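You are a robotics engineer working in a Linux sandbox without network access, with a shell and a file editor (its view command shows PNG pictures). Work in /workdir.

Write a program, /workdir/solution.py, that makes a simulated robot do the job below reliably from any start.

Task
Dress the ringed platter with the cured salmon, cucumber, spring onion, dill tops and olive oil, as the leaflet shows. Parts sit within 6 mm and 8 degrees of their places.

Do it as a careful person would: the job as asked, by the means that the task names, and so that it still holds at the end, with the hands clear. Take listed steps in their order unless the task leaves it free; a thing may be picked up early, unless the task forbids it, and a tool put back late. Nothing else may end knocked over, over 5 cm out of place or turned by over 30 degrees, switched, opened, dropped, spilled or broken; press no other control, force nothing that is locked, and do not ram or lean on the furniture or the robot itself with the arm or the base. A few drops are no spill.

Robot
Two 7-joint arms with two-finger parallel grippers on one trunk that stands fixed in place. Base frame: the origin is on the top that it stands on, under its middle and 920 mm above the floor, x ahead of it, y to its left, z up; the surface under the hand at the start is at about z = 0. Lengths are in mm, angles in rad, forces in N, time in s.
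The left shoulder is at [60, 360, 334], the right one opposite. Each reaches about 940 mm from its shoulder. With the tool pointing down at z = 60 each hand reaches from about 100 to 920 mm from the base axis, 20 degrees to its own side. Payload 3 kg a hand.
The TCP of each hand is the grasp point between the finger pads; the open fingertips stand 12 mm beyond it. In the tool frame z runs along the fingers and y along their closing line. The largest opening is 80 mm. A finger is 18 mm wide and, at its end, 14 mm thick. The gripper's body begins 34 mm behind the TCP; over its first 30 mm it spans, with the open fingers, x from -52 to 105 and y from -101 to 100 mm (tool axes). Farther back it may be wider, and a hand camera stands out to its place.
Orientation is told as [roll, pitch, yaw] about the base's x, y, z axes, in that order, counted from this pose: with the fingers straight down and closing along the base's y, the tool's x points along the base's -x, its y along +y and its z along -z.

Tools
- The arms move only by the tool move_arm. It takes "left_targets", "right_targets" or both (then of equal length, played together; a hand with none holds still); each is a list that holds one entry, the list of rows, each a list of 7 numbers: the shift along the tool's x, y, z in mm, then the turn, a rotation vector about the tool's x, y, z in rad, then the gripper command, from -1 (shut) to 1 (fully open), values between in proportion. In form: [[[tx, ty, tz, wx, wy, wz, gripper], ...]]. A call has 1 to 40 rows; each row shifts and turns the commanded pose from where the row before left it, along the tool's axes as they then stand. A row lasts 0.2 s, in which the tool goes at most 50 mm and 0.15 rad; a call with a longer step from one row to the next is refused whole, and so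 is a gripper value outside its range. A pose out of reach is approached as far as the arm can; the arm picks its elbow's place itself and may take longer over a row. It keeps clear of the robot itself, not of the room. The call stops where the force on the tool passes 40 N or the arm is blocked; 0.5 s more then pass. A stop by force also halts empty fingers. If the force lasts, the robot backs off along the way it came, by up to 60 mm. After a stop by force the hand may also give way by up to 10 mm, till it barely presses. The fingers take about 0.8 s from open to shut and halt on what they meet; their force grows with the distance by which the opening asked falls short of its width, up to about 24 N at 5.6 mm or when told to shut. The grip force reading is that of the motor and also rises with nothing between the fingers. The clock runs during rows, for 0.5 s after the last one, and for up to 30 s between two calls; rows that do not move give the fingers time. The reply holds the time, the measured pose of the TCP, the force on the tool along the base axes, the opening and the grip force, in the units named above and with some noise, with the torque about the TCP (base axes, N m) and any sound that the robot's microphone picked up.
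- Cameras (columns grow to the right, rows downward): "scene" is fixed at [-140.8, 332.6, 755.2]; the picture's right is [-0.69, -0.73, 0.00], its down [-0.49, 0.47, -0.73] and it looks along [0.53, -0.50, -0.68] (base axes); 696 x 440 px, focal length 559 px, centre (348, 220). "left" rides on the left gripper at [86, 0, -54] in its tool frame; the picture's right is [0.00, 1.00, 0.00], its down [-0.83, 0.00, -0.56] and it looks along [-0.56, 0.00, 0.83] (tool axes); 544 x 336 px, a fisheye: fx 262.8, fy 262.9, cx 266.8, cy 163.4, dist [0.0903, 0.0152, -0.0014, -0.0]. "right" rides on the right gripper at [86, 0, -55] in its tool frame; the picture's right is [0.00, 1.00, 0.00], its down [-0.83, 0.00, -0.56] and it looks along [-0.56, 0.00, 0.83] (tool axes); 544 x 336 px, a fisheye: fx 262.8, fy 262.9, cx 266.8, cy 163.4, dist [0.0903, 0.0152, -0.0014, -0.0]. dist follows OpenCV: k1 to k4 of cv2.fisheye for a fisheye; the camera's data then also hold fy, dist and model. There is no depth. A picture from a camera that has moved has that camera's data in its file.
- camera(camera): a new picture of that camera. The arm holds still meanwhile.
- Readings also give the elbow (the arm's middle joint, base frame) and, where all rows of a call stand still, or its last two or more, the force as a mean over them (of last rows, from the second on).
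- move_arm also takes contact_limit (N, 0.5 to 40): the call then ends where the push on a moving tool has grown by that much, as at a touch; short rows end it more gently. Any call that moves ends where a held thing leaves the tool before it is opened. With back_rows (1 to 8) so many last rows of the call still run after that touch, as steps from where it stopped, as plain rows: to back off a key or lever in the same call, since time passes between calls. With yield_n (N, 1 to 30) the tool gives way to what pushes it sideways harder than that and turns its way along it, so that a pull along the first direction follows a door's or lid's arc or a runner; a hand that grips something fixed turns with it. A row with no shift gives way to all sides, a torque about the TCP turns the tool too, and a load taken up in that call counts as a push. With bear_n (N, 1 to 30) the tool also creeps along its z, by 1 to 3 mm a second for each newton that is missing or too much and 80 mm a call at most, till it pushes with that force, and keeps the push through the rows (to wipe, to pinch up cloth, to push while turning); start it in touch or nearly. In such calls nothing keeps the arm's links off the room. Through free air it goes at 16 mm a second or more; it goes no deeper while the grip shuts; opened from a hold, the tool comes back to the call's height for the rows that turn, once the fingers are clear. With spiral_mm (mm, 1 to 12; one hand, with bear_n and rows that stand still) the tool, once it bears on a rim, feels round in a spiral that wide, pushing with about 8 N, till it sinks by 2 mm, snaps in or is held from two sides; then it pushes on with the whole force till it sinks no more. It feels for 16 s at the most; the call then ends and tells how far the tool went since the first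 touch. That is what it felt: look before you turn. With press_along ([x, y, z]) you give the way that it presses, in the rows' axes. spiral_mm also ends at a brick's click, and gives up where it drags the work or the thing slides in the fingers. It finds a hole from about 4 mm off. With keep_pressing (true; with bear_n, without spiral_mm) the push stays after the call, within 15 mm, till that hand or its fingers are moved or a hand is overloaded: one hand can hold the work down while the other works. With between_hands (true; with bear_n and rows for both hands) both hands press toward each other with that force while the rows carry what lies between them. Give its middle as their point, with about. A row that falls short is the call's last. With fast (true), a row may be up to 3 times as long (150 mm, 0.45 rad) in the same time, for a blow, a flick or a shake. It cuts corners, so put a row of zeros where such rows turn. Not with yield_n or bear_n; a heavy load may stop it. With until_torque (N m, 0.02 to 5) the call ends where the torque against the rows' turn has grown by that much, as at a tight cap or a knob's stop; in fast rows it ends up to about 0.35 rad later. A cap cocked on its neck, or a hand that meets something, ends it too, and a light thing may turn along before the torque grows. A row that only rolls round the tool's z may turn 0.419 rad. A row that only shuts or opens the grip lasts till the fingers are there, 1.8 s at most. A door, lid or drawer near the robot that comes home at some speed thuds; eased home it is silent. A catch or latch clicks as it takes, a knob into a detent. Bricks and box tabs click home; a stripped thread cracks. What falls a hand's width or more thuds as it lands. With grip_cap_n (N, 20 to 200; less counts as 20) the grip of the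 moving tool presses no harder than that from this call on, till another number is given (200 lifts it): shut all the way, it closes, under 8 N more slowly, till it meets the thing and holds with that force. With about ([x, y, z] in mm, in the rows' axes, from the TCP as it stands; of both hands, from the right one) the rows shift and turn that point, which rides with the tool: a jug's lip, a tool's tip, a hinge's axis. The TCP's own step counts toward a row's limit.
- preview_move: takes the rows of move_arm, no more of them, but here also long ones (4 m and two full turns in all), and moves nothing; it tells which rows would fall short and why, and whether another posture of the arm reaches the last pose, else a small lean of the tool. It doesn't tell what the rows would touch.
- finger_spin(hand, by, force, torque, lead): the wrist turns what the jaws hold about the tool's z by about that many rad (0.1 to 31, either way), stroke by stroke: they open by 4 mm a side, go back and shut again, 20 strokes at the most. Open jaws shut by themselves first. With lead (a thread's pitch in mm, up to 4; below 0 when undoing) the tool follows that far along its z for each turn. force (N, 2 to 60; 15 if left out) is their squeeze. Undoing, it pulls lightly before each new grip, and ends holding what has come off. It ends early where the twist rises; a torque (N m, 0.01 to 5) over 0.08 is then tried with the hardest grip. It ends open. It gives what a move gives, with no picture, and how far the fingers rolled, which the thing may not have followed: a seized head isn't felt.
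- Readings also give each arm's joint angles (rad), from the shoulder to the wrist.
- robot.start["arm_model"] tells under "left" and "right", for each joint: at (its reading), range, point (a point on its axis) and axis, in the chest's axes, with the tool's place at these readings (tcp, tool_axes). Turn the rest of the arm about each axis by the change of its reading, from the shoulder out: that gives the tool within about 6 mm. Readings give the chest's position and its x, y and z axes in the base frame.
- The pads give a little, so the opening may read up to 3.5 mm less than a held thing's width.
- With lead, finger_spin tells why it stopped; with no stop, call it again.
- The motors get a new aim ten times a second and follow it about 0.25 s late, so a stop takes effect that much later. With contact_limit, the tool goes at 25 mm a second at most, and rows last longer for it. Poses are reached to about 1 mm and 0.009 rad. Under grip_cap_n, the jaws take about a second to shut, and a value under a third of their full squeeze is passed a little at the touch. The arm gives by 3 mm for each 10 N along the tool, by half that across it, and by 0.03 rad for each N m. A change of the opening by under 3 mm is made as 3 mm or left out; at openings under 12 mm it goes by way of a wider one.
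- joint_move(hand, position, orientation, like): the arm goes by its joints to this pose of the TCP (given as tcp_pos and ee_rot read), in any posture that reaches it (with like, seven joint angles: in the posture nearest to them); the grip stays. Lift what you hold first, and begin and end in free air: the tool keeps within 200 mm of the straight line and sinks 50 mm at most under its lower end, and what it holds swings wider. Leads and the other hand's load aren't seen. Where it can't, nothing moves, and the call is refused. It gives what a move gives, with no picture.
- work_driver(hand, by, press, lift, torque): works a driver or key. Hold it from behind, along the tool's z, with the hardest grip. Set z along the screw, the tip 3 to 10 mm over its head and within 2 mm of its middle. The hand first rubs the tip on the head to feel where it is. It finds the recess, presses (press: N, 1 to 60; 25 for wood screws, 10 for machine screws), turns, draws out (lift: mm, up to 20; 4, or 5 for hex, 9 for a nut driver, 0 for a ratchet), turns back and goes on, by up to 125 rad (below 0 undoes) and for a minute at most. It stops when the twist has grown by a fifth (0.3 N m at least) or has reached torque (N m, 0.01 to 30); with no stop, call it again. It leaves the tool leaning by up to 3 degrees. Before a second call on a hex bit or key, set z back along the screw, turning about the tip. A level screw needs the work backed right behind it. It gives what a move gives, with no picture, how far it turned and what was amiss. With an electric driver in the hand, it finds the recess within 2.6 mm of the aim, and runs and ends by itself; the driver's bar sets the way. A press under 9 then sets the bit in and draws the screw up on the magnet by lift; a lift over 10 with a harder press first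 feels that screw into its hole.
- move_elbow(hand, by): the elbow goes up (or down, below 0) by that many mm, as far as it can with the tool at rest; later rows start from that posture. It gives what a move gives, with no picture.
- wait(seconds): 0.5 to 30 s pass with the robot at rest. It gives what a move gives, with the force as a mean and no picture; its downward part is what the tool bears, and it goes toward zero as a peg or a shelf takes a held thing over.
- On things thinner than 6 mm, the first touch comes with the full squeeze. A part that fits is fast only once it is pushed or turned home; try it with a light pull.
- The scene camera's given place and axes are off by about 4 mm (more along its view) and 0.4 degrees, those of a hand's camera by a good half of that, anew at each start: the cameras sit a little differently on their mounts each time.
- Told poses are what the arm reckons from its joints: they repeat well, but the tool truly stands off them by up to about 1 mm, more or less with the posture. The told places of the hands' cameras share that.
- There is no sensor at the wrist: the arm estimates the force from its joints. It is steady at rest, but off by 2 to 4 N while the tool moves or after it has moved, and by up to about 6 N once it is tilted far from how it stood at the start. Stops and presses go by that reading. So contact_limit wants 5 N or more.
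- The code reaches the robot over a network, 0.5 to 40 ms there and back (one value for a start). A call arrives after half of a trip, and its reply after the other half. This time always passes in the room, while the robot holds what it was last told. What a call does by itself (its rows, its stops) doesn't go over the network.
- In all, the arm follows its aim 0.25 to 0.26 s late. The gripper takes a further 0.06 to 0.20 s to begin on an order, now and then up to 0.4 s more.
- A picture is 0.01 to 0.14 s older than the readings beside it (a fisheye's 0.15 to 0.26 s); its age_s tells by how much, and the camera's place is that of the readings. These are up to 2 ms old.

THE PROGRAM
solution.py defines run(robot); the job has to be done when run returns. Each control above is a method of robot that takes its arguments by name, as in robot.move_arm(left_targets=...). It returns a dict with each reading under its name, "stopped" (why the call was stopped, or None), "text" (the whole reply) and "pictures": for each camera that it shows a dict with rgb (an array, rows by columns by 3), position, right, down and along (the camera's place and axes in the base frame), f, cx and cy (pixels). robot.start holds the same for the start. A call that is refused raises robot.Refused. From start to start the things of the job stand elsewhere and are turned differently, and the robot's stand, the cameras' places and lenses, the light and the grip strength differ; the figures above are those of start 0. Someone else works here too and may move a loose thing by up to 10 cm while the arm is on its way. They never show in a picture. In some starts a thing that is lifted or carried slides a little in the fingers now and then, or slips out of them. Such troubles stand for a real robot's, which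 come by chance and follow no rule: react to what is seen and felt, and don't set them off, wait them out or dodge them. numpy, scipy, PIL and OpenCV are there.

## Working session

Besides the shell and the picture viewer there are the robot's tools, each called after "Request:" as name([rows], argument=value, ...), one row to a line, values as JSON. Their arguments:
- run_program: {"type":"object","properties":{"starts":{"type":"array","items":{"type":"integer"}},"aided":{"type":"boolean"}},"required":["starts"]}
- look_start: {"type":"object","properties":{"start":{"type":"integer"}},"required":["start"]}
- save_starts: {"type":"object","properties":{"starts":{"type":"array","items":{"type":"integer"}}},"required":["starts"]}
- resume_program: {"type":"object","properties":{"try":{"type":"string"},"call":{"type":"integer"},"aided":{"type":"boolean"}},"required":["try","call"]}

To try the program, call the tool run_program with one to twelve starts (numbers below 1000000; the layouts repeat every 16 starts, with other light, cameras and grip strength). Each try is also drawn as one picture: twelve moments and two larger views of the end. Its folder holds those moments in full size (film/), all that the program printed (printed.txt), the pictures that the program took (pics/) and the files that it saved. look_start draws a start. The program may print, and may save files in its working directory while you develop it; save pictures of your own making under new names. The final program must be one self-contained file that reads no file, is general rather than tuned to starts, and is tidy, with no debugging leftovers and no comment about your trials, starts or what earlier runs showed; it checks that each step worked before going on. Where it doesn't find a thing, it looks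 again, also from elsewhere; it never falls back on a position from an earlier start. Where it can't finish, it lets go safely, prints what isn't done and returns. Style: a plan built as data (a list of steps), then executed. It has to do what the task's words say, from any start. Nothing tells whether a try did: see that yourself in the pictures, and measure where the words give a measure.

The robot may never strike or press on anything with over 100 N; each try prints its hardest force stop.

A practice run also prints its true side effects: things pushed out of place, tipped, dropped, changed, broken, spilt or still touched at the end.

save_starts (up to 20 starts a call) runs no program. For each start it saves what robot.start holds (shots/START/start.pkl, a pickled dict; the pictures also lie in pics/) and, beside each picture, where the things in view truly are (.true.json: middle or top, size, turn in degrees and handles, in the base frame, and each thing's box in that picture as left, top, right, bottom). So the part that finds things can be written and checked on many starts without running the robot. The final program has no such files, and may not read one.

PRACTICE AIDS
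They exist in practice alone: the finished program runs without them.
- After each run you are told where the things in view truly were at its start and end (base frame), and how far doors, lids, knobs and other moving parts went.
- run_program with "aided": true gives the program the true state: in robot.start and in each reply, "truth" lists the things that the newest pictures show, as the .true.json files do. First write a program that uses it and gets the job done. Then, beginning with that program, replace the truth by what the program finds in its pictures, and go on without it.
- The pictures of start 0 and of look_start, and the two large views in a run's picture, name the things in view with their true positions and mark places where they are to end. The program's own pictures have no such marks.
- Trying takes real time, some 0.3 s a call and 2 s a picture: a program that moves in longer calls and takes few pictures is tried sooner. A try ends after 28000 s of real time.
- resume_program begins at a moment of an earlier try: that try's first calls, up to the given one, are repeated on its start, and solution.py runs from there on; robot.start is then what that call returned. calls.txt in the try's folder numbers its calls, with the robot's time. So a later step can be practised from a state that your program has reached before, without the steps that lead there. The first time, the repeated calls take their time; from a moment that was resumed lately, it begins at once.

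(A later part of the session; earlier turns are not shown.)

```bash
cd /workdir/dev; cat src/52_fit.py src/70_grasp.py
```

```text
# ---------------------------------------------------------------- measuring a part

# How far a guess may be off: sideways, in height, in tilt; and how far to search for edges.
Doubt = namedtuple("Doubt", "sideways height tilt reaches")
ROUGH = Doubt(12.0, 4.0, 20 * DEG, (9, 6, 4, 2.5, 2))
CLOSE = Doubt(4.0, 4.0, 12 * DEG, (5, 3, 2))
LEVEL = Doubt(8.0, 0.02, 0.02 * DEG, (5, 3, 2))
HELD = Doubt(3.0, 3.0, 6 * DEG, (7, 5, 3, 2))
SLID = Doubt(2.0, 2.0, 0.02 * DEG, (7, 5, 3, 2))
SOCKETED = Doubt(4.0, 0.02, 1 * DEG, (4, 2))
Edges = namedtuple("Edges", "points spots normals weights")


def silhouette(part, view):
    """Points of the part's frame that outline its colour in the view, and their pixel normals."""
    points = np.vstack([circle(radius, height, 40) for height, radius in part.kind.outline])
    spots = view.project(carried(part.frame, points)).astype(np.float32)
    if part.kind is OIL:
        seen = [cv2.pointPolygonTest(spots[40:] if k < 40 else spots[:40], spot.tolist(), False) > 0
                for k, spot in enumerate(spots)]
        if sum(seen) < 8:
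            return np.zeros((0, 3)), np.zeros((0, 2))
        points, spots = points[seen], spots[seen]
    hull = cv2.convexHull(spots, returnPoints=False)[:, 0]
    hull = np.r_[hull, hull[0]]
    way = np.r_[0, np.cumsum(norm(np.diff(spots[hull], axis=0)))]
    marks = np.linspace(0, way[-1], 72, endpoint=False)
    piece = np.searchsorted(way, marks, "right") - 1
    normals = unit(spots[hull[piece + 1]] - spots[hull[piece]])[:, ::-1] * [1, -1]
    points = np.stack([np.interp(marks, way, column) for column in points[hull].T], -1)
    real = points[:, 2] < (part.kind.outline[-1][0] - 0.1 if part.kind.slender else np.inf)
    return points[real], normals[real]


def colour_edges(part, view, reach):
    """Where the part's colour ends, searched across its expected outline."""
    points, normals = silhouette(part, view)
    spots = view.project(carried(part.frame, points))
    size = view.pixel_size(part.middle)
    steps = np.arange(-int(2 * reach / size) - 8, int(2 * reach / size) + 9) / 2
    lines = spots[:, None] + steps[:, None] * normals[:, None]
    kernel = np.r_[np.ones(6), 0, -np.ones(6)] / 6

    def filtered(values, weights):
        return ndimage.correlate1d(values, weights, axis=1, mode="nearest")

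    colours = sample(view.rgb, lines)
    if part.kind is ONION:  # its stalk fades from green to white
        contrast = norm(filtered(np.sqrt(colours / view.lens.white), kernel))
        fall = filtered(sample(view.mask("stalk"), lines), kernel.clip(0)) * np.tanh(4 * contrast)
    else:
        fall = filtered(sample(view.mask(part.kind.colour), lines), kernel)
    best = (fall * (1 - 0.5 * (steps / steps[-1]) ** 2)).argmax(1)
    change = norm(ndimage.gaussian_filter1d(colours, 1.2, axis=1, order=1))
    change = change ** 4 * np.exp(-((steps - steps[best, None] + 0.3) / 1.7) ** 2) + 1e-12
    spots = spots + ((change * steps).sum(1) / change.sum(1))[:, None] * normals
    return Edges(points, spots, normals, ramp(fall[np.arange(len(best)), best], 0.25, 0.6))


def rim_band(part, view, reach):
    """Where the bright rim on top of a cup or dish is seen."""
    height, radius, width = part.kind.rim
    outward = circle(1.0, 0, 48)
    steps = np.arange(-reach - width, reach + width + 0.01, 0.25)
    lines = view.project(carried(part.frame, outward[:, None] * (radius + steps)[:, None]
                                 + height * UP))
    level = np.sqrt(sample(view.rgb, lines) @ ([0.0, 0.4, 0.6] / view.lens.white))
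    rise = ndimage.gaussian_filter1d(level, 2.0, order=1, mode="nearest")
    half = round(2 * width)
    band = np.sqrt(np.maximum(rise[:, :-2 * half], 0) * np.maximum(-rise[:, 2 * half:], 0))
    band *= 1 - 0.5 * (steps[half:-half] / steps[half]) ** 2
    spots = lines[np.arange(len(lines)), half + band.argmax(1)]
    ring = lines[:, len(steps) // 2]
    along = unit(np.roll(ring, 1, 0) - np.roll(ring, -1, 0))
    return Edges(radius * outward + height * UP, spots, along[:, ::-1] * [1, -1],
                 ramp(band.max(1), 0.004, 0.015))


def seen_edges(part, view, scene, reach, but):
    """All edges of the part that nothing hides in the view."""
    found = [colour_edges(part, view, reach)]
    if part.kind.rim and angle_between(view.eye - part.at(part.kind.height), part.axis) < 62 * DEG:
        found.append(rim_band(part, view, reach))
    edges = Edges(*(np.concatenate(column) for column in zip(*found)))
    points = carried(part.frame, edges.points)
    clear = view.shows(points) & view.shows(points, edges.spots)
    clear &= ~scene.hides(points, view.eye, but)
    if part.kind is DILL and part.tilt < 45 * DEG:
        clear &= ~scene.green_behind(points, view.eye, but)
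    return Edges(*(column[clear] for column in edges))


def fit(guess, views, scene, doubt, but=()):
    """The part as the views show it, and the share of its edges that bear this out."""
    scales = np.array([doubt.sideways, doubt.sideways, doubt.height, doubt.tilt, doubt.tilt])
    across = guess.frame[:3, :2]

    def changed(values):
        change = values * scales
        spin = rotation_matrix(across @ change[3:])
        return pose(guess.middle + change[:3], spin) @ pose(-guess.middle)

    def misses(values, seen):
        frame = changed(values)
        return np.concatenate([((view.project(carried(frame, edges.points)) - edges.spots)
                                * edges.normals).sum(-1) / blur for view, edges, blur in seen])

    values = np.zeros(5)
    for reach in doubt.reaches:
        part, seen = guess.moved(changed(values)), []
        back = inverse(changed(values)) @ part.frame
        for view in views:
            edges = seen_edges(part, view, scene, reach, but)
            blur = np.hypot(0.7, 0.6 / view.pixel_size(part.middle))
            seen.append((view, edges._replace(points=carried(back, edges.points)), blur))
        if sum(len(edges.points) for _, edges, _ in seen) < 12:
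            return guess, 0.0
        weights = np.concatenate([edges.weights for _, edges, _ in seen])
        for _ in range(4):
            miss = misses(values, seen)
            slopes = np.stack([misses(values + 0.01 * e, seen) - miss for e in np.eye(5)], 1) / 0.01
            trust = 0.2 * weights / (1 + (miss / (0.6 * reach)) ** 2)
            values = values - np.linalg.solve(slopes.T * trust @ slopes + np.eye(5),
                                              slopes.T * trust @ miss + values)
    agreement = weights * np.exp(-(misses(values, seen) / 2) ** 2)
    return guess.moved(changed(values)), agreement.mean()


def agreeing_edges(part, agreement, views, scene):
    """How many edges bear out a fitted part; its agreement says little where few are in sight."""
    return agreement * sum(len(seen_edges(part, view, scene, 2, ()).points) for view in views)


def overlaps(parts, views, scene, but=()):
    """How well each of some accounts of one part covers the patch of its colour, from 0 to 1."""
    shared, joint = np.zeros(len(parts)), np.full(len(parts), 1e-6)
    for view in views:
        drawn = np.zeros((len(parts), *view.rgb.shape[:2]), np.uint8)
        for image, part in zip(drawn, parts):
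            crown = [circle(radius, height, 12) for height, radius in part.kind.crown]
            for points in [silhouette(part, view)[0], np.reshape(crown, (-1, 3))]:
                points = carried(part.frame, points)
                points = points[scene.rack_distance(points) > -1]
                if len(points):
                    spots = (8 * view.project(points)).astype(np.int32)
                    cv2.fillConvexPoly(image, cv2.convexHull(spots), 1, shift=3)
        size = view.pixel_size(parts[0].middle)
        window = cv2.dilate(drawn.max(0), np.ones((3, 3)), iterations=1 + int(9 / size))
        window = (window * view.unexplained(scene, but) > 0) & (view.clear_depth > 1000)
        seen, drawn = view.mask(parts[0].kind.colour)[window], drawn[:, window]
        shared += size * np.minimum(drawn, seen).sum(1)
        joint += size * np.maximum(drawn, seen).sum(1)
    return shared / joint
# ---------------------------------------------------------------- choosing a grasp

FINGER_MARGIN, HAND_MARGIN = 1.0, 4.0

# A tool pose, the posture at the free point above it, and the way from that pose to that point.
Approach = namedtuple("Approach", "tool posture way cost")
# Tool poses in a part's frame with their costs, how to close on it, and the opening that passes it.
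Holds = namedtuple("Holds", "frames costs pinch opening")
# How a hand takes a part, and for which goal.
Grasp = namedtuple("Grasp", "arm approach holds goal cost")


def side_holds(kind, span, pinch, spare, pitches, offsets):
    """Holds that close across a part's axis, between the two heights of `span`."""
    low, high = span
    pitch, height, offset = (grid.ravel() for grid in np.meshgrid(
        np.array(pitches) * DEG, np.arange(high + 6, low + 4, -2.7), offsets))
    frames = pose(np.c_[offset, 0 * offset, height], attitude(0, pitch))
    x, _, z = np.moveaxis(carried(inverse(frames), UP * np.arange(low, high + 1)[:, None]), -1, 0)
    contact = ((np.abs(x) < 8) & (z > -7.5) & (z < 10)).sum(-1)
    costs = 3 * ramp(contact, 15, 0) + np.abs(offset) / 5
    if kind.slender:
        costs += np.abs(height - (low + high) / 2) / 6
    hand = beads(HAND_CAPSULES)
    room = Part(kind, np.zeros(3), UP).distance(carried(frames, hand[:, :3])) - hand[:, 3]
    keep = (contact >= 6) & (room.min(-1) > 5)
    return Holds(frames[keep], costs[keep], pinch, pinch.width + spare)


def seating_holds(kind):
    """Holds that leave a part's lower end free and in sight."""
    if kind.slender:
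        return side_holds(kind, kind.handle, kind.pinch, 14.0, range(-54, 19, 6), range(-4, 5, 2))
    return side_holds(kind, kind.handle, kind.pinch, 10.0, range(-60, 61, 6), range(-8, 9, 4))


def handle_holds(kind):
    return side_holds(kind, kind.handle, kind.pinch, 10.0, range(-90, 91, 6), range(-8, 9, 4))


def head_holds(part):
    """Holds that close level on the bushy head of a lying part, also askew to its stem."""
    kind = part.kind
    middle = pose(np.mean(kind.handle) * UP - UP)
    options = [(side * part.tilt, skew * DEG, lean * DEG, short) for side in (-1, 1)
               for skew in np.r_[-54:-19:8, 0, 22:55:8] for lean in range(-48, 49, 8)
               for short in (0, 2, 4, 6)]
    frames = [middle @ pose(rotation=attitude(0, pitch) @ DOWNWARD @ attitude(skew, lean))
              @ pose(-short * UP) for pitch, skew, lean, short in options]
    costs = [2 * skew ** 2 + 3 * skew ** 8 + (short / 4) ** 2 for _, skew, _, short in options]
    pinch = kind.pinch._replace(width=kind.pinch.width + 2)
    return Holds(np.array(frames), np.array(costs), pinch, pinch.width + 5)


def stem_holds(kind):
    """Holds on the bare stem of a slender part."""
    height, radius = kind.outline[-1]
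    return side_holds(kind, (height - 22, height), Pinch(2 * radius, 0.6, 1.2, 0.2, 12.0), 7.0,
                      np.r_[-114:-41:12, 42:115:12], np.r_[-9.5:-3:1.5, 0, 3.5:10:1.5])


def end_holds(kind):
    """Holds that close on the two ends of a round part."""
    axes = np.array([[0, 1, 0], [0, 0, 1], [1, 0, 0.0]]).T
    shifts = np.array([(-short, aside, kind.height / 2 - 0.5)
                       for short in range(0, 13, 3) for aside in range(-9, 10, 3)])
    frames = np.concatenate([pose(shifts, axes), pose(shifts, axes @ turn(UP, np.pi))])
    pinch = kind.pinch._replace(width=kind.height + 1)
    return Holds(frames, 2 + norm(frames[:, :2, 3]) / 7, pinch, kind.height + 10.0)


def centred(load):
    """A part in the tool frame, as the closing fingers have pushed it between them."""
    height = np.clip((4 * UP - load.foot) @ load.axis, 0, load.kind.height)
    if abs(load.axis[1]) > 0.9:
        height = load.kind.height / 2
    return replace(load, foot=load.foot - load.at(height) * [0, 1, 0])


def clearance_costs(arm, tools, opening, but):
    """A cost for the narrowness round each tool pose; infinite where the hand does not fit."""
    costs = np.full(len(tools), np.inf)
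    lowest = carried(tools, finger_points(opening))[..., 2].min(-1)
    fits = np.flatnonzero(lowest > FINGER_MARGIN)
    fits = fits[arm.column_gap(tools[fits]) > BODY_MARGIN - 3]
    if len(fits):
        fingers, body = arm.hand_gaps(tools[fits], opening, but)
        costs[fits] = np.where((fingers > FINGER_MARGIN) & (body > HAND_MARGIN),
                               1.2 * ramp(fingers, 4, 1) + 0.8 * ramp(body, 16, 4), np.inf)
    return costs


def find_approach(arm, tools, costs, opening, load_of, but, start=None):
    """The cheapest of the tool poses that the arm can reach in a straight move, or None.

    If the arm is to bring the load along, `start` is the posture that it comes from.
    """
    for q, index in arm.ranked_postures(tools, costs, EASY_POSTURE if start is None else start):
        free = (arm.body_gap(q, arm.other.parked) > BODY_MARGIN) & (arm.link_gap(q) > 8)
        if start is not None:
            room = spill_room(arm.chain.tool_pose(np.linspace(start, q, 5)), load_of(tools[0]))
            free &= room.min(0) > np.minimum(room[0], 0) - 1
        for posture, k in list(zip(q[free], index[free]))[::4]:
            tool, load = tools[k], load_of(tools[k])
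            rise = unit(UP - tool[2, 1] * tool[:3, 1])
            for way in [rise] + [-tool[:3, 2]] * int(arm.column_gap(tool) < 80):
                lengths = np.arange(55, 140, 10)
                room = arm.travel_room(shifted(tool, way * lengths[:, None]), load, but)
                way = way * lengths[np.argmax(room > 0)]
                (track,), (good,) = arm.chain.follow(posture[None], way, 5)
                passing = shifted(tool, way * np.array([0.1, 0.25, 0.5, 0.75])[:, None])
                if (good and room.max() > 0
                        and arm.body_gap(track, arm.other.parked).min() > BODY_MARGIN
                        and np.isfinite(clearance_costs(arm, passing, opening, but)).all()):
                    strain = 3 * max(0.35 - arm.chain.leeway(track).min(), 0)
                    return Approach(tool, track[-1], way, costs[k] + strain)
    return None


@dataclass
class Seat:
    """A goal: the part stands upright with its foot at a point, so deep in what receives it."""
    foot: np.ndarray
    depth: float
    facing: np.ndarray = None  # where its heavy side should be
    cost = 0.0

    def tools(self, arm, load, count=36):
        """Tool poses that bring the load there, and the cost of each.

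        Those are cheap in which the two hands' cameras can look at it across each other.
        """
        upright = swing(DOWNWARD @ load.axis, UP) @ DOWNWARD
        rotations = turn(UP, np.arange(count) * 2 * np.pi / count) @ upright
        tools = pose(self.foot - rotations @ load.foot, rotations)
        watched_from = unit((arm.other.chain.shoulder - self.foot) * [1, 1, 0])
        crossing = np.abs(rotations[:, :, 1] @ watched_from)
        in_the_way = ramp(-rotations[:, :, 2] @ watched_from, 0.1, 0.6)
        costs = lean_costs(tools) + 1.5 * ramp(crossing, 0.85, 0.3) + 3 * in_the_way
        if self.facing is not None:
            costs += 8 * ramp(rotations @ load.belly @ self.facing, 0.75, -1)
        return tools, costs


@dataclass
class Stopover:
    """A goal: the part stands or lies on a free spot, from where it is easier to take."""
    spots: np.ndarray
    standing: bool
    cost = 5.0

    def tools(self, arm, load, count=12):
        kind = load.kind
        leans = np.arange(-42, 43, 3) * DEG
        tilts = angle_between(attitude(0, leans) @ load.axis, UP)
        resting = 0 if self.standing else (78 if kind is DILL else 90) * DEG
        fall = np.abs(tilts - resting)
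        costs = np.where(fall < 22 * DEG, (fall / (12 * DEG)) ** 2 + (leans / 0.7) ** 2, np.inf)
        best = np.argsort(costs)[:4]
        rotations = attitude(np.arange(count)[:, None] * 2 * np.pi / count, leans[best])
        corners = np.vstack([circle(radius, height, 16)
                             for height, radius in kind.outline + kind.crown])
        corners = carried(pose(rotation=rotations) @ load.frame, corners)
        under = (rotations @ load.middle) * [1, 1, 0] + (corners[..., 2:].min(-2) - 0.7) * UP
        spots = self.spots[:count // 4]
        tools = pose(spots[:, None, None] - under, rotations)
        behind = carried(tools, load.at(180)[None])[..., 0, :] * [1, 1, 0] + 150 * UP
        room = np.minimum(arm.scene.leaflet_distance(behind), (behind - arm.chain.shoulder)[..., 0])
        costs = costs[best] + 0.3 * np.arange(len(spots))[:, None, None] + 3 * ramp(room, 170, 80)
        return tools.reshape(-1, 4, 4), costs.ravel()


def free_spots(arm, part):
    """Level spots with room all round that are handy for the arm, the best first."""
    scene = arm.scene
    cells = map_points(0)[::3, ::3].reshape(-1, 3)
    cells[:, 2] = scene.support(cells)
    level = np.maximum(-map_lookup(scene.boards, cells), map_lookup(scene.bare, cells) - 10)
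    room = [scene.rack_distance(cells), scene.leaflet_distance(cells)]
    room += [norm(cells[:, :2] - middle) - radius + 15 for middle, radius, _ in scene.discs()]
    room += [other.distance(cells + 15 * UP) for other in scene.parts if other is not part]
    room = np.min(room, 0)
    reach = norm((cells - arm.chain.shoulder)[:, :2])
    need = part.kind.height / 2 + 12
    score = np.minimum(room, 100) + np.minimum(level, need + 15) - np.abs(reach - 430) / 6
    score[(level < need) | (room < need + 12) | (reach < 270)] = -np.inf
    score[(cells[:, 0] < arm.chain.shoulder[0] + 130) | ~scene.in_work_area(cells, 90)] = -np.inf
    spots = []
    while len(spots) < 3 and np.isfinite(score.max()):
        spots.append(cells[score.argmax()])
        score[norm(cells - spots[-1]) < 70] = -np.inf
    return np.reshape(spots, (-1, 3))


def find_delivery(arm, posture, load, opening, goal, but=()):
    """How the arm brings a load from that posture to the goal, or None."""
    tools, costs = goal.tools(arm, load)
    drops = np.repeat([0.5, 2.5, 4.5, 7], len(tools))
    tools = shifted(np.tile(tools, (4, 1, 1)), drops[:, None] * UP)
    costs = np.tile(costs, 4) + drops + clearance_costs(arm, tools, opening, but)
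    return find_approach(arm, tools, costs, opening, lambda tool: load, but, posture)


def lean_costs(tools):
    return (angle_between(tools[..., :3, 2], -UP) / (45 * DEG)) ** 2


def find_grasp(arm, part, holds, goal):
    """How the arm takes the part so that it can bring it to the goal, or None."""
    level = unit(np.cross(UP, part.axis + [1e-6, 0, 0]))
    frame = pose(part.foot, np.c_[np.cross(level, part.axis), level, part.axis])
    spins = np.r_[-60:61:5, 120:241:5] if part.tilt > 60 * DEG else np.arange(0, 360, 15)
    tools = frame @ pose(rotation=turn(UP, spins * DEG)) @ holds.frames[:, None]
    costs = holds.costs[:, None] + lean_costs(tools) + 4 * np.abs(tools[..., 2, 1])
    if part.kind is DILL and part.tilt < 60 * DEG:
        costs += 2 * (tools[..., :3, 1] @ part.belly) ** 2
    costs[angle_between(tools[..., :3, 2], -UP) > 66 * DEG] = np.inf
    for tool in arm.shunned:
        if norm(tool[:3, 3] - part.middle) < part.kind.height:
            costs += 3 * ramp(np.abs(tools[..., :3, :3] - tool[:3, :3]).max((-1, -2)), 0.5, 0.1)

    def load_of(tool):
        return part.moved(inverse(tool))

    totals, opening = np.full(costs.shape, np.inf), holds.opening
    waiting = [k for k in np.argsort(costs.min(1)) if np.isfinite(costs[k].min())]
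    for _ in range(8):
        while waiting and costs[waiting[0]].min() < totals.min() + 1:
            k = waiting.pop(0)
            tried = np.isfinite(costs[k])
            taking = clearance_costs(arm, tools[k, tried], opening, [part])
            if np.isfinite(taking).any():
                ends, end_costs = goal.tools(arm, load_of(tools[k, 0]), 12)
                giving = end_costs + clearance_costs(arm, ends, opening, [part])
                totals[k, tried] = costs[k, tried] + taking + giving.min(initial=np.inf)
        approach = find_approach(arm, tools.reshape(-1, 4, 4), totals.ravel(), opening, load_of,
                                 [part])
        if approach is None:
            totals[:] = np.inf
        elif find_delivery(arm, approach.posture, load_of(approach.tool), opening, goal, [part]):
            return Grasp(arm, approach, holds, goal, approach.cost + goal.cost)
        else:
            axes = inverse(tools[:, 0])[:, :3, :3] @ part.axis
            totals[angle_between(axes, load_of(approach.tool).axis) < 8 * DEG] = np.inf
    return None


def plan_grasp(arms, part, seat):
    """The best way to take the part: straight to its seat, or else by way of a free spot."""
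    kind, best = part.kind, None
    any_side = handle_holds(kind)
    options = [(seating_holds(kind), None)]
    if kind is DILL:
        options += [(head_holds(part), False), (stem_holds(kind), False)]
    elif kind is ONION:
        options += [(any_side, False), (end_holds(kind), False)]
    else:
        options += [(any_side, True)]
        options += [(any_side, False), (end_holds(kind), False)] * int(part.tilt > 45 * DEG)
    for holds, standing in options:
        for arm in arms:
            if best is None or best.cost > (3 if standing is None else Stopover.cost + 1):
                goal = seat if standing is None else Stopover(free_spots(arm, part), standing)
                grasp = find_grasp(arm, part, holds, goal)
                if grasp and (best is None or grasp.cost + 0.5 < best.cost):
                    best = grasp
        if best and best.goal is not seat or best and standing:
            break
    if best is None:
        raise Setback(f"no hand can take the {kind.name} where it is")
    return best
```

```bash
cd /workdir/dev; cat src/80_lookout.py; cat x_dev.py; cat ver.py t63.py
```

```text
# ---------------------------------------------------------------- keeping track of the counter

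SURVEY_HEIGHT, SWEEP_HEIGHT = 440.0, 290.0
# Where to look for the platter: ahead of the robot first, then farther to the sides.
SURVEY_SPOTS = [[(480, -400), (340, -280), (480, -130), (340, 20)],
                [(480, 150), (340, 280), (340, -560)]]
# Where to look for the parts, counted from the platter.
SWEEP_SPOTS = [(130, -280), (-70, -330), (-40, -200), (130, -100), (-80, -10), (130, 80),
               (-100, 170), (170, 260), (-60, 330), (200, 370)]


class Lookout:
    """Maps the counter with the hand cameras and keeps the map up to date."""

    def __init__(self, arms, scene):
        self.arms, self.scene = arms, scene
        self.sweeps = 0
        self.platter_lost = False

    def survey(self):
        arm, scene, views = self.arms[0], self.scene, []
        arm.take_the_floor()
        for spots in SURVEY_SPOTS:
            views += self.views_down([(x, y, SURVEY_HEIGHT) for x, y in spots], 90 * DEG)
            if self.find_platter(views):
                break
        else:
            raise Setback("the ringed platter is not to be seen")
        self.sweep(views)
        scene.unknown = 0.0

    def views_down(self, eyes, bearing):
        """Pictures straight down from as many of the places as a hand can reach."""
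        views = []
        for eye in eyes:
            for arm in self.arms:
                with suppress(Setback):
                    arm.take_the_floor()
                    views.append(arm.look_down(np.array(eye, float), bearing))
                    break
        return views

    def find_platter(self, views):
        """Enter the platter and the leaflet in the scene, and tell whether they were found."""
        scene = self.scene
        for middle, _ in sorted(find_discs(views), key=lambda disc: abs(disc[1] - PLATTER_RADIUS)):
            for arm in self.arms:
                arm.lens.white = platter_white(views, middle)
            leaflet = find_leaflet(views, middle)
            if leaflet is not None:
                scene.platter, scene.leaflet, scene.unknown = pose(middle), leaflet, DILL.height
                if self.calibrate(views):
                    return True
        return False

    def calibrate(self, survey):
        """Calibrate both cameras on the disc taken for the platter; tell whether it has rings."""
        scene, views = self.scene, list(survey)
        for arm in self.arms[::-1]:
            arm.take_the_floor()
            own = []
            for distance, slant in ((270, 15), (200, 35), (200, 35), (220, 30)):
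                target = scene.platter[:3, 3] + PLATTER_RIM * UP
                with suppress(Setback):
                    own.append(arm.look_at(target, distance, slant * DEG, own[1:]))
            views += own
        lenses = [arm.lens for arm in self.arms if any(view.lens is arm.lens for view in views)]
        middle, scene.platter_radius = fit_rim(views, scene.platter[:3, 3], lenses)
        for lens in lenses:
            lens.white = platter_white([view for view in views if view.lens is lens], middle)
        for view in views:
            view.masks.clear()
        clearness, bearing = ring_pattern(views[len(survey):], middle)
        scene.platter = pose(middle, turn(UP, bearing))
        return clearness > 0.04

    def sweep(self, earlier=()):
        """Look over the whole counter, from other places each time, and map it anew."""
        scene = self.scene
        middle = scene.platter[:3, 3] + 30 * min(self.sweeps, 1) * heading(2.4 * self.sweeps)
        self.sweeps += 1
        views = self.views_down([middle + (x, y, SWEEP_HEIGHT) for x, y in SWEEP_SPOTS], 0)
        views += earlier
        scene.rack = find_rack(views, scene)
        map_surfaces(views, scene)
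        self.review(views, (90, middle[1] - 370), (760, middle[1] + 440))

    def review(self, views, low, high):
        """Between two corners, forget the loose parts that are gone and enter the new ones."""
        scene = self.scene
        for part in scene.loose_parts():
            inside = (part.middle[:2] > low).all() and (part.middle[:2] < high).all()
            if inside and is_gone(part, best_views(views, part.middle), scene):
                scene.parts.remove(part)
        find_parts(views, scene, low, high)

    def views_of(self, point, distance, slant, sides):
        """A picture of the point for each entry of `sides`, which lists the sides to prefer."""
        views = []
        right, left = self.arms
        far = norm(point - right.chain.shoulder) > norm(point - left.chain.shoulder) + 130
        for toward in sides:
            for arm in (left, right) if right.load or far and not left.load else (right, left):
                with suppress(Setback):
                    arm.take_the_floor()
                    views.append(arm.look_at(point, distance, slant, views, toward))
                    break
        if len(views) < 2:
            raise Setback("no camera gets a look at a place")
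        return views

    def platter_views(self, arms):
        """A picture from each of the hands where it is, set right by the platter's rim."""
        views = [arm.look() for arm in arms]
        errors = [register(view, self.scene) for view in views]
        for arm, error in zip(arms, errors):
            arm.error = np.zeros(3) if error is None else error
        self.platter_lost = len(views) > 1 and all(error is None for error in errors)
        if self.platter_lost:
            raise Setback("the platter is not where it was")
        return views

    def views_round(self, point, distance=200, slant=45 * DEG):
        """Pictures of a point on the platter from three sides, set right by its rim."""
        views = self.views_of(point, distance, slant, [()] * 3)
        for view in views:
            register(view, self.scene)
        return views

    def measure_from_above(self, part):
        views = self.views_round(part.at(part.kind.height), 175, 12 * DEG)
        measure_seated(part, views, self.scene)

    def find_platter_again(self):
        scene, old = self.scene, self.scene.platter
        views = self.views_of(old[:3, 3], 330, 20 * DEG, [()] * 3)
        for middle, _ in find_discs(views):
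            if norm(middle - old[:3, 3]) < 150:
                scene.platter = pose(middle, turn(UP, ring_pattern(views, middle)[1]))
                self.platter_lost = False
        for part in set(scene.parts) - set(scene.loose_parts()):
            part.foot = part.moved(scene.platter @ inverse(old)).foot

    def look_over_platter(self):
        """Take back the steps whose parts are no longer on the platter."""
        views = self.views_round(self.scene.platter[:3, 3] + 30 * UP, 260)
        for part in self.scene.parts:
            if part.step and is_gone(part, views, self.scene):
                part.step = None

    def search_round(self, point):
        views = self.views_of(point * [1, 1, 0], 240, 28 * DEG, [()] * 4)
        self.review(views, point[:2] - 150, point[:2] + 150)

    def inspect(self, part):
        """Look closely at where the part was; return the part that is there now, or None."""
        scene, middle = self.scene, part.middle
        views = self.views_of(middle, 175, 32 * DEG, [()] * 3)
        scene.parts.remove(part)
        self.review(views, middle[:2] - 125, middle[:2] + 125)
        found = min(scene.loose_parts(), key=lambda other: norm(other.middle - middle), default=None)
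        if found is None or norm(found.middle - middle) > 20:
            if is_gone(part, views, scene) or not measure(part, views, scene):
                return None
            scene.parts.append(found := part)
        found.inspected, found.failures = True, part.failures
        if found.kind is SALMON and found.tilt > 60 * DEG:
            views = self.views_of(middle, 150, 55 * DEG, [[found.axis], [-found.axis]])
            turned = flat_end_down(found, views)
            found.foot, found.axis = turned.foot, turned.axis
        return found

    def inspect_lookalikes(self, kind):
        for part in self.scene.loose_parts():
            alike = (part.kind.colour, part.kind.slender) == (kind.colour, kind.slender)
            if alike and not part.inspected and part in self.scene.parts:
                self.inspect(part)
            if self.scene.loose_parts(kind):
                return

    def find(self, kind, near):
        """A loose part of the kind, freshly measured."""
        searches = [self.sweep, lambda: self.inspect_lookalikes(kind)]
        for _ in range(10):
            loose = self.scene.loose_parts(kind)
            if loose:
                part = self.inspect(min(loose, key=lambda p: (p.failures, norm(p.middle - near))))
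                if part and part.kind is kind:
                    return part
            elif searches:
                searches.pop(0)()
        for part in self.scene.loose_parts():
            part.inspected = False
        raise Setback(f"no {kind.name} is to be seen")
# ---- development wrapper
import pickle,time,sys,copy,traceback
np.set_printoptions(precision=1,suppress=True,linewidth=200)
LOG=[];TR=[[]];CLOCK=[0];OUT=open('dev.txt','w')
def say(*a): print(f'{CLOCK[0]:6.0f} v{len(LOG)}',*a,file=OUT,flush=True)
def pp(p): return f'{p.kind.name[-4:]} {p.middle} t{p.tilt/DEG:.0f}' if p else 'None'
def near(p):
    T=[t for t in TR[0] if t['name'][-4:]==p.kind.name[-4:]]
    if not T: return ''
    t=min(T,key=lambda t:norm(p.middle-t['centre']));return f"| err {p.middle-t['centre']} T{t['tilt']}"
def raw(p): return p and (p.kind.name,p.foot,p.axis,p.step and PLAN.index(p.step))
def hook(cls,name,after=None,before=None):
    f=getattr(cls,name) if cls else globals()[name]
    def g(*a,**k):
        b=before and before(*a,**k)
        try: r=f(*a,**k)
        except Setback as e: say('  setback in',name,e);raise
        after and after(r,*a,**k);return r
    setattr(cls,name,g) if cls else globals().__setitem__(name,g)
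_run=run;_print=print;SEEN=[]
def print(*a,**k):
    if k: return _print(*a,**k)
    say('PRINT',*a);SEEN.append(a)
    if len(SEEN)<4 or 'views' in a: _print(*a)
def run(robot):
    t0=time.time();C=[]
    for n in ('camera','move_arm','joint_move','wait'):
        def w(f=getattr(robot,n),n=n,**k):
            d=f(**k);CLOCK[0]=d.get('time',CLOCK[0])
            if n=='camera': TR[0]=d.get('truth') or []
            if d.get('stopped'): say('  STOP',n,d['stopped'][11:75])
            return d
        setattr(robot,n,w)
    hook(Cook,'__init__',lambda r,s,*a:C.append(s))
    def view(r,s,picture,lens,tool,gap,bodies):
        arm=[a for a in C[0].arms if a.lens is lens][0];sc=C[0].scene
        tag=[f.name for f in traceback.extract_stack() if f.name not in('g','view','look','look_at','<listcomp>')][-3:]
        LOG.append(dict(picture=dict(picture,rgb=cv2.imencode('.png',picture['rgb'])[1]),tool=tool,gap=gap,bodies=bodies.astype(np.float32),tag=tag,side=arm.side,truth=TR[0],time=CLOCK[0],
            parts=[raw(p) for p in sc.parts],arms={a.side:dict(tool=a.tool,q=a.q,gap=a.gap,load=raw(a.load),opening=a.opening) for a in C[0].arms},step=STEP[0]))
    STEP=[None];hook(View,'__init__',view)
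    def st(s,step): STEP[0]=PLAN.index(step);s.is_done(step) or say('==',describe(step))
    hook(Cook,'attempt',before=st)
    hook(Lookout,'sweep',lambda r,s,*a:say('sweep',len(s.scene.parts),[pp(p) for p in s.scene.loose_parts()]))
    hook(Lookout,'inspect',lambda r,s,p:say('inspect',pp(r),r and near(r),'n',len(s.scene.parts)))
    hook(Lookout,'search_round',lambda r,s,p:say('search',p,len(s.scene.parts),pp(s.scene.parts[-1])))
    def desc(g,arms,p,seat):
        t=g.approach.tool;l=p.moved(inverse(t));h=carried(inverse(p.frame),t[None,:3,3])[0]
        say(f"plan {g.arm.side} {type(g.goal).__name__}{getattr(g.goal,'standing','')} cost {g.cost:.1f} lean {angle_between(t[:3,2],-UP)/DEG*np.sign(t[2,0]):.0f} axis {np.degrees(np.arctan2(l.axis[0],-l.axis[2])):.0f} h {h[2]:.0f} off {norm(h[:2]):.0f} w {g.holds.pinch.width}")
    hook(None,'plan_grasp',desc)
    hook(Arm,'set_gap',lambda r,s,*a:traceback.extract_stack()[-3].name=='squeeze' and (s.grip_force>.5 or s.asked_gap<33) and say('squeeze ask %.1f gap'%s.asked_gap,s.gap,'F',s.grip_force))
    hook(Arm,'move',lambda r,s,t,*a,**k:r>.8 and say('move short',(s.tool-t)[:3,3],'F',s.grip_force))
    hook(Arm,'travel');hook(Arm,'travel_to_any');hook(Cook,'take');hook(Cook,'deliver')
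    def ft(r,guess,views,scene,doubt,but=()):
        who=traceback.extract_stack()[-3].name
        if who in('take','measure_seated','measure_load'): say(' fit',who,'moved',r[0].middle-guess.middle,'%.0f deg a%.2f'%(angle_between(r[0].axis,guess.axis)/DEG,r[1]),pp(r[0]),near(r[0]),*([a.error for a in C[0].arms] if who!='take' else []))
    hook(None,'fit',ft)
    def state(arm,p=None):
        if p is None: robot.camera(camera=arm.other.side);p=arm.load.moved(arm.tool)
        T=[t for t in TR[0] if norm((np.array(t['centre'])-p.middle)[:2])<20];b=unit(p.belly*[1,1,0]);F=np.array([b,np.cross(UP,b)])
        d=[t for t in T if 'dill' in t['name']];s=[t for t in T if 'salmon' in t['name']]
        o=min((C[0].place(q) for q in PLAN[1:]),key=lambda q:norm((q-p.middle)[:2]))
        return ' '.join(f"{t['name'][0]} T{t['tilt']} {F@(t['centre']-o)} z{t['centre'][2]:.0f}" for t in d+s)
    def vf(s,part,step,w):
        try: vf0(s,part,step,w)
        finally:
            if part.kind is DILL and TR[0]: s.lookout.views_round(part.at(40),160,80*DEG);say('after',state(None,part))
    vf0=Cook.verify;Cook.verify=vf
    hook(Cook,'lower',lambda r,s,arm,t:arm.load.kind is DILL and TR[0] and say('lowered',state(arm)))
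    def lg(s,arm,way):
        l=arm.load
        if l.kind is DILL:
            if l.moved(arm.tool).tilt<.3 and TR[0]: say('before',state(arm))
            T=[t for t in TR[0] if 'dill' in t['name'] and norm(t['centre']-l.moved(arm.tool).middle)<40];sd=np.degrees(np.arctan2(arm.tool[1,0],arm.tool[0,0]));b=l.moved(arm.tool).belly
            say(f"release {arm.side} side {sd:.0f} gap {arm.gap} stem y {l.at(58)[1]:.1f} belly {(np.degrees(np.arctan2(b[1],b[0]))-sd+180)%360-180:.0f} spin",T and round((T[0]['yaw']-sd+180)%360-180))
    hook(Cook,'let_go',before=lg)
    hook(None,'is_gone',lambda r,p,*a:r and say('GONE',pp(p),traceback.extract_stack()[-3].name))
    EXTRA(locals())
    try: _run(robot)
    except Exception: say(traceback.format_exc());print(traceback.format_exc()[-600:])
    finally:
        sc=dict(vars(C[0].scene));sc['parts']=[raw(p) for p in sc['parts']]
        pickle.dump((LOG[:70],sc,{a.side:(a.lens.correction,a.lens.white) for a in C[0].arms}),open('log.pkl','wb'));[pickle.dump(LOG[i:i+70],open(f'log_{i:03d}.pkl','wb')) for i in range(70,len(LOG),70)];print(len(LOG),'views',round(time.time()-t0),'s');OUT.close()
def EXTRA(env): pass
from rl import *
def load(f='/tmp/ver.pkl'):
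    D=pickle.load(open(f,'rb'))
    for d in D:
        for p in d['sc'].parts: p.kind=KINDS[p.kind.name]
        d['p']=d['sc'].parts[-1];d['p'].belly=heading((d['t']['yaw']-30)*DEG)
        d['roll']=min((q for q in d['sc'].parts if q.kind is SALMON),key=lambda q:norm(q.foot-d['p'].foot))
    return D
from ver import *
D=load()
COLOURS['leaf']=lambda r,g,b: ramp(r,24,12)*ramp(g/(r+1),.85,1.1)
rows=[]
for d in D:
    p=d['p'];sc=d['sc'];F=np.array([p.belly,np.cross(UP,p.belly)]);o=[]
    for vs in (d['vs'][:3],d['vs'][3:]):
        f,a=fit(p,vs,sc,LEVEL,[p]);o+=[F@(f.at(34)-p.at(34)),round(a,1)]
    vs=d['vs'];g=np.stack(np.mgrid[-20:20.1:.5,-20:20.1:.5,30:64:1.],-1);pts=p.foot*[1,1,0]+UP*CUP_FLOOR+g
    m=coloured(vs,pts,'leaf')**4;c=(m[...,None]*g).sum((0,1))/m.sum((0,1))[:,None]
    roll,ra=fit(d['roll'],vs,sc,LEVEL,[d['roll'],p])
    rows.append((d['t']['tilt'],d['name'][4:],d['k'],*o,'stem',F@c[2:7].mean(0),'lean',F@(c[18:30].mean(0)-c[2:7].mean(0))/19.5/DEG,'in hole',F@(c[2:7].mean(0)+p.foot-roll.foot),round(ra,1)))
for x in sorted(rows,key=lambda x:x[0]): print(*x)
```

```bash
cd /workdir/dev; cat src/60_arm.py
```

```text
# ---------------------------------------------------------------- moving an arm

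BODY_MARGIN = 33.0    # what the robot keeps between its own links
ARMS_MARGIN = 12.0    # kept between the two arms on top of that
ROOM_MARGIN = 18.0    # kept from the things on the counter while travelling
TRAVEL_FLOOR = 50.0   # nothing travels lower than this
TOUCH_FORCE = 6.0     # the push on a moving tool that counts as a touch
FELT_GRIP = 0.7       # the grip force that tells of something between the fingers
JOINT_WEIGHTS = np.array([1.0, 1.0, 1.0, 1.0, 0.7, 0.7, 0.45])
EASY_POSTURE = np.array([0, -0.3, 0, 2.3, 0, 1.1, 0])


def spill_room(tools, load):
    """By how many more degrees the load may tilt in each tool pose."""
    if load is None or load.kind is not OIL:
        return np.full(tools.shape[:-2], 180.0)
    return 9 - angle_between(tools[..., :3, :3] @ load.axis, UP) / DEG


class Arm:
    """One arm of the robot: its readings, its moves and the checks before them."""

    def __init__(self, robot, side, scene):
        self.robot, self.side, self.scene = robot, side, scene
        self.other = None
        self.load = None   # the part in the fingers, in the tool frame
        self.opening = 80.0       # the opening that frees that part
        self.error = np.zeros(3)  # how far the tool was last seen to stand off its reading
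        self.shunned = []  # tool poses at which a grasp went wrong
        self.claimed = []  # postures that the other arm has to leave free
        start = robot.start
        self.chain = Chain(start["arm_model"][side], np.array(start["chest position"]))
        scene.columns.append(self.chain.shoulder[:2])
        self.read(start)
        self.asked_gap = min(self.gap, 80.0)
        self.lens = Lens(start["pictures"][side])
        self.mount = inverse(self.tool) @ camera_pose(start["pictures"][side])
        self.fixtures = np.vstack([MAST, [*start["pictures"]["scene"]["position"], 25]])
        self.parked = EASY_POSTURE + [0, -0.25, 0, 0, 0, 0.25, 0]
        self.parked[0] = 0.8 * self.chain.signs[0] * np.sign(self.chain.shoulder[1])
        self.random = np.random.default_rng(0)

    def read(self, reply):
        turned = Rotation.from_euler("xyz", reply[f"{self.side}_ee_rot"]).as_matrix()
        self.tool = pose(reply[f"{self.side}_tcp_pos"], turned @ DOWNWARD)
        self.q = np.array(reply[f"{self.side}_joint angles"])
        self.gap = reply[f"{self.side}_finger_gap"]
        self.grip_force = reply[f"{self.side}_grip_force"]
        return reply

    # -- checks

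    def other_balls(self, *postures, margin=ARMS_MARGIN):
        """The bulk of the rest of the robot, with the other arm in all of the postures."""
        chain = self.other.chain
        return np.vstack([np.c_[chain.balls(q), chain.radii + margin] for q in postures]
                         + [self.fixtures])

    def body_gap(self, q, *other_postures):
        """The least gap between this arm and the rest of the robot, for each posture."""
        chain, rest = self.chain, self.other_balls(*other_postures)
        balls = chain.balls(q)
        moving = chain.owner >= 2
        return np.minimum(chain.own_gap(balls),
                          ball_gap(balls[..., moving, :], chain.radii[moving],
                                   rest[:, :3], rest[:, 3]))

    def column_gap(self, tools):
        hand = self.chain.hand
        return (self.scene.column_distance(carried(tools, hand[:, :3])) - hand[:, 3]).min(-1)

    def link_gap(self, q):
        """The least gap between the links behind the hand and the things on the counter."""
        links = (self.chain.owner >= 3) & (self.chain.owner <= 7)
        gaps = self.scene.distance(self.chain.balls(q)[..., links, :]) - self.chain.radii[links]
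        return gaps.min(-1)

    def hand_gaps(self, tools, opening, but=()):
        """The least gaps of the fingers and of the hand's body, for each tool pose."""
        hand = self.chain.hand
        fingers = self.scene.distance(carried(tools, finger_points(opening)), but)
        body = self.scene.distance(carried(tools, hand[:, :3]), but) - hand[:, 3]
        return fingers.min(-1), body.min(-1)

    def fits_at(self, tool):
        """Whether the wrist and the hand's body are clear in a tool pose near the present one."""
        wrist = (self.chain.owner >= 5) & (self.chain.owner <= 7)
        balls = carried(tool @ inverse(self.tool), self.chain.balls(self.q)[wrist])
        gaps = self.scene.distance(balls) - self.chain.radii[wrist]
        return min(gaps.min(), self.hand_gaps(tool, self.opening)[1]) > 0

    def travel_room(self, tools, load, but=()):
        """By how much the hand and its load exceed the room that they need to travel."""
        fingers = beads([((0, -46, 0), (0, 46, 0), 13)])
        balls = np.vstack([self.chain.hand, fingers] + ([load.balls()] if load else []))
        points = carried(tools, balls[:, :3])
        room = np.minimum(self.scene.distance(points, but) - ROOM_MARGIN,
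                          points[..., 2] - TRAVEL_FLOOR)
        return (room - balls[:, 3]).min(-1)

    def headroom(self):
        """How far the hand can sink before it or its load meets something."""
        drops = np.arange(0.0, 600.0)
        balls = np.vstack([self.chain.hand, self.load.balls()])
        tools = shifted(self.tool, -drops[:, None] * UP)
        gaps = (self.scene.distance(carried(tools, balls[:, :3])) - balls[:, 3]).min(-1)
        return drops[np.argmax(np.minimum(gaps, self.hand_gaps(tools, self.opening)[0]) < 2)]

    def slack(self, q):
        """By how much each posture exceeds all margins for travelling."""
        tools = self.chain.tool_pose(q)
        return np.stack([self.body_gap(q, self.other.q, *self.other.claimed) - BODY_MARGIN,
                         self.link_gap(q) - ROOM_MARGIN, self.travel_room(tools, self.load),
                         spill_room(tools, self.load)], -1)

    def ranked_postures(self, tools, costs, near):
        """Postures for the tool poses, the handiest first, in batches of (postures, numbers)."""
        for best in batches(np.argsort(costs)[:min(1000, np.isfinite(costs).sum())], 250):
            q, index = self.chain.postures(tools[best])
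            way = norm((q - near) * JOINT_WEIGHTS)
            strain = 0.5 * np.abs(q[:, 2]) + 0.25 * np.abs(q[:, 4])
            strain += 3 * np.maximum(0.35 - self.chain.leeway(q), 0)
            for batch in batches(np.argsort(costs[best[index]] + 0.5 * way + strain)[:4000], 40):
                yield q[batch], best[index[batch]]

    # -- travelling by the joints

    def route(self, goal):
        """Postures that lead to the goal by straight joint moves, or None."""
        floor = np.minimum(self.slack(np.array([self.q, goal])).min(0) - 2, -2)

        def passable(a, b):
            q = np.linspace(a, b, 3 + int(norm((b - a) * JOINT_WEIGHTS) / 0.04))
            path = self.chain.tool_pose(q)[:, :3, 3]
            stray = norm(path - np.linspace(path[0], path[-1], len(path))).max()
            sink = min(path[0, 2], path[-1, 2]) - path[:, 2].min()
            return stray < 150 and sink < 30 and (self.slack(q) > floor).all()

        if passable(self.q, goal):
            return [goal]
        ends = np.array([self.q, goal])
        outward = unit((self.chain.tool_pose(ends)[:, :3, 3] - self.chain.shoulder) * [1, 1, 0])
        nodes = [ends, EASY_POSTURE[None]]
        for shift in (UP * 120, UP * 60 + outward * 120):
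            raised = self.chain.follow(ends, shift, 3)[0][:, 1:]
            nodes.append(np.linspace(raised[0], raised[1], 5).reshape(-1, 7))
        nodes = np.vstack(nodes)
        spread = self.random.uniform(0.05, 0.5, (400, 1)) * self.random.normal(size=(400, 7))
        extra = np.vstack([nodes[2:], self.level_postures(ends),
                           nodes[self.random.integers(len(nodes), size=400)] + spread])
        extra = extra[self.chain.leeway(extra) > 0.08]
        nodes = np.vstack([ends] + [q[(self.slack(q) > 0).all(-1)] for q in batches(extra, 30)])
        lengths = norm((nodes[:, None] - nodes) * JOINT_WEIGHTS)
        costs = lengths + 0.15 * lengths ** 2 + 0.3
        costs[0, 1] = costs[1, 0] = np.inf
        checked = set()
        for _ in range(400):
            total, before = dijkstra(costs, indices=0, return_predecessors=True)
            if np.isinf(total[1]):
                break
            path = [1]
            while path[0] != 0:
                path.insert(0, before[path[0]])
            for a, b in zip(path, path[1:]):
                if (a, b) not in checked and not passable(nodes[a], nodes[b]):
                    costs[a, b] = costs[b, a] = np.inf
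                    break
                checked.add((a, b))
            else:
                return list(nodes[path[1:]])
        return None

    def level_postures(self, ends):
        """Postures above the way between two others, with the tool tilted as at its end."""
        between = ends[0] + self.random.uniform(size=(40, 1)) * (ends[1] - ends[0])
        tools, upward = self.chain.tool_pose(between), self.chain.tool_pose(ends[1])[2, :3]
        level = [swing(rotation @ upward, UP) @ rotation for rotation in tools[:, :3, :3]]
        spins = turn(UP, self.random.uniform(-1.45, 1.45, 40) ** 3)
        places = tools[:, :3, 3] + self.random.uniform((0, -40, 10), (90, 40, 80), (40, 3))
        q, index = self.chain.postures(pose(places, spins @ level))
        return q[np.argsort(norm((q - between[index]) * JOINT_WEIGHTS))[:160:2]]

    def joint_move(self, q, halvings=3):
        """Go to the posture in one move, or in shorter ones where the robot refuses that."""
        tool = self.chain.tool_pose(q)
        angles = Rotation.from_matrix(tool[:3, :3] @ DOWNWARD).as_euler("xyz")
        try:
            reply = self.robot.joint_move(hand=self.side, position=tool[:3, 3].tolist(),
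                                          orientation=angles.tolist(), like=q.tolist())
        except self.robot.Refused as refusal:
            if not halvings:
                raise Setback(f"the {self.side} arm refused a move: {refusal}") from None
            self.joint_move((self.q + q) / 2, halvings - 1)
            self.joint_move(q, halvings - 1)
        else:
            stopped = self.read(reply)["stopped"]
            if "left the tool" in str(stopped) and halvings and self.load and self.has_grip():
                self.joint_move(q, halvings - 1)
            elif stopped:
                raise Setback(f"the {self.side} arm {stopped}")

    def travel(self, goal):
        route = self.route(goal)
        if route is None:
            raise Setback(f"no clear way for the {self.side} arm")
        for q in route:
            self.joint_move(q)

    def travel_to_any(self, tools, costs):
        """Go to the handiest of the tool poses that is clear, and return its number."""
        setback, tries = Setback(f"no clear posture for the {self.side} arm"), 0
        roomy = (self.travel_room(tools, self.load) > 4) & (self.column_gap(tools) > BODY_MARGIN)
        hand, rest = self.chain.hand[::2], self.other_balls(self.other.q, *self.other.claimed)
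        for batch in batches(np.flatnonzero(roomy), 200):
            gaps = ball_gap(carried(tools[batch], hand[:, :3]), hand[:, 3], rest[:, :3], rest[:, 3])
            roomy[batch] = gaps > BODY_MARGIN + 6
        for q, index in self.ranked_postures(tools, np.where(roomy, costs, np.inf), self.q):
            clear = np.flatnonzero((self.slack(q) > 4).all(-1))
            if len(clear):
                try:
                    self.travel(q[clear[0]])
                    return index[clear[0]]
                except Setback as reason:
                    setback, tries = reason, tries + 1
                    if tries == 3:
                        break
        raise setback

    def park(self):
        """Go high up to the arm's own side, unless it is there."""
        if np.abs(self.q - self.parked).max() > 0.2:
            self.travel(self.parked)

    def take_the_floor(self):
        """Get the other arm out of the way."""
        try:
            self.other.park()
        except Setback:
            self.park()
            self.other.park()

    # -- straight moves and the grip

    def rows(self, target):
        """Rows for a straight move from where the tool is."""
        change = inverse(self.tool) @ target
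        spin = rotation_vector(change[:3, :3])
        count = int(np.clip(np.ceil(max(norm(change[:3, 3]) / 5, norm(spin) / 0.05)), 1, 40))
        return [[*(rotation_matrix(-spin * k / count) @ change[:3, 3] / count).tolist(),
                 *(spin / count).tolist(), self.asked_gap / 40 - 1] for k in range(count)]

    def play(self, rows, **options):
        return self.read(self.robot.move_arm(**{f"{self.side}_targets": [rows]}, **options))

    def move(self, target):
        """Go straight to the target, unless a touch stops the tool twice at the same place.

        Returns by how much the tool stays short of it.
        """
        short = np.inf
        for _ in range(5):
            stopped = self.play(self.rows(target), contact_limit=TOUCH_FORCE)["stopped"]
            before, short = short, norm((target - self.tool)[:3, 3])
            if short < (1.5 if stopped else 0.4) or short > before - 1.5:
                break
        return short

    def rest(self):
        self.read(self.robot.wait(seconds=0.5))

    def set_gap(self, gap):
        self.asked_gap = float(np.clip(gap, 0, 80))
        self.play([[0, 0, 0, 0, 0, 0, self.asked_gap / 40 - 1]])

    def squeeze(self, holds):
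        """Close on a part, each time a little further, till the fingers hold it.

        A soft part keeps giving way, so each touch lowers the force that is asked for.
        """
        width, bite, least, step, most = holds.pinch
        gap = width - bite
        for _ in range(40):
            self.set_gap(gap)
            force = self.grip_force
            if least < force < most:
                self.asked_gap = min(gap, self.gap + 0.8)
                return
            self.set_gap(min(holds.opening, gap + 11))
            if force >= most:
                self.rest()
                gap += 0.8
            elif force > FELT_GRIP:
                gap, least = gap - step, 0.85 * least
            else:
                gap -= 1.4 * step
            if gap < width / 2:
                break
        self.set_gap(holds.opening)
        raise Setback("the fingers found nothing to hold")

    def has_grip(self):
        """Whether the load is felt in the fingers, or at least seen there."""
        if self.grip_force < 1:
            self.rest()
        return (self.grip_force > 0.6
                or not is_gone(self.load.moved(self.tool), [self.look()], self.scene))

    def check_grip(self):
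        if not self.has_grip():
            raise Setback("it has slipped out of the fingers")

    def check_unshifted(self):
        """Look whether the load has slewed toward a finger, which the hand's camera sees well."""
        known = self.load.moved(self.tool)
        seen, agreement = fit(known, [self.look()], self.scene, HELD)
        if abs((seen.foot - known.foot) @ self.tool[:3, 1]) > 1.7 or 0 < agreement < 0.3:
            raise Setback("it has shifted in the fingers")

    # -- looking

    def look(self):
        self.rest()
        picture = self.robot.camera(camera=self.side)["pictures"][self.side]
        own = self.chain.owner <= 5
        bodies = np.vstack([np.c_[self.chain.balls(self.q), self.chain.radii][own],
                            self.other_balls(self.other.q, margin=0)])
        return View(picture, self.lens, self.tool, self.gap, bodies)

    def look_down(self, eye, bearing):
        """A picture straight down from `eye`, its long side about along the bearing."""
        options = [(side + off, lean) for side in (-90, 90) for off in (-30, 0, 30)
                   for lean in (38, 25)]
        rotations = np.array([attitude(bearing + yaw * DEG, lean * DEG) for yaw, lean in options])
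        costs = np.array([abs(abs(yaw) - 90) / 20 - lean / 10 for yaw, lean in options])
        self.travel_to_any(pose(eye - rotations @ self.mount[:3, 3], rotations), costs)
        return self.look()

    def look_at(self, target, distance, slant, unlike=(), toward=()):
        self.go_to_see(target, distance, slant, unlike, toward)
        return self.look()

    def go_to_see(self, target, distance, slant, unlike, toward):
        """Aim the camera at the target from about that far, and about `slant` off the vertical.

        It looks from another side than the views in `unlike`, and by preference from
        one of the sides in `toward`.
        """
        options = [(heading(side * DEG), step) for side in range(0, 360, 20) for step in range(7)]
        sides, steps = (np.array(column) for column in zip(*options))
        slants = np.interp(steps, (0, 4), (slant, max(slant, 58 * DEG)))[:, None]
        lines = np.sin(slants) * sides + np.cos(slants) * UP
        eyes = target + lines * (distance * (1 + 0.12 * steps))[:, None]
        costs = 1.2 * steps
        if len(toward):
            costs += 4 * np.min([angle_between(sides, side) for side in toward], 0) ** 2
        for view in unlike:
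            costs += 9 * np.maximum(1.3 * slant - angle_between(lines, view.eye - target), 0)
        sight = np.linspace(target + 60 * lines, eyes, 16, axis=1)
        costs += 20 * (self.scene.column_distance(sight).min(-1) < 25)
        hand = self.other.chain.hand
        for tool in self.other.chain.tool_pose(np.array([self.other.q, *self.other.claimed[1:]])):
            costs += 3 * ramp(ball_gap(sight, 0, carried(tool, hand[:, :3]), hand[:, 3]), 12, 2)
        if self.scene.leaflet is not None:
            costs += 20 * (self.scene.leaflet_distance(sight).min(-1) < 10)
            aimed_at = [part for part in self.scene.parts if norm(part.middle - target) < 20]
            near = target + circle(12, -3, 6)
            costs += [4 * self.scene.hides(near, eye, aimed_at).mean() for eye in eyes]
        turns = [(attitude(yaw * DEG, lean * DEG), abs(lean) / 80)
                 for yaw in range(0, 360, 20) for lean in range(-48, 49, 16)]
        rotations = np.array([rotation for rotation, _ in turns])
        tools = pose(eyes[:, None] - rotations @ self.mount[:3, 3], rotations)
        spot = self.lens.project(carried(inverse(tools @ self.mount), target[None])[..., 0, :])
        off = norm((spot - self.lens.centre - (0, 5)) / (190, 85))
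        costs = costs[:, None] + [cost for _, cost in turns] + off ** 2
        self.travel_to_any(tools[off < 1], costs[off < 1])
```

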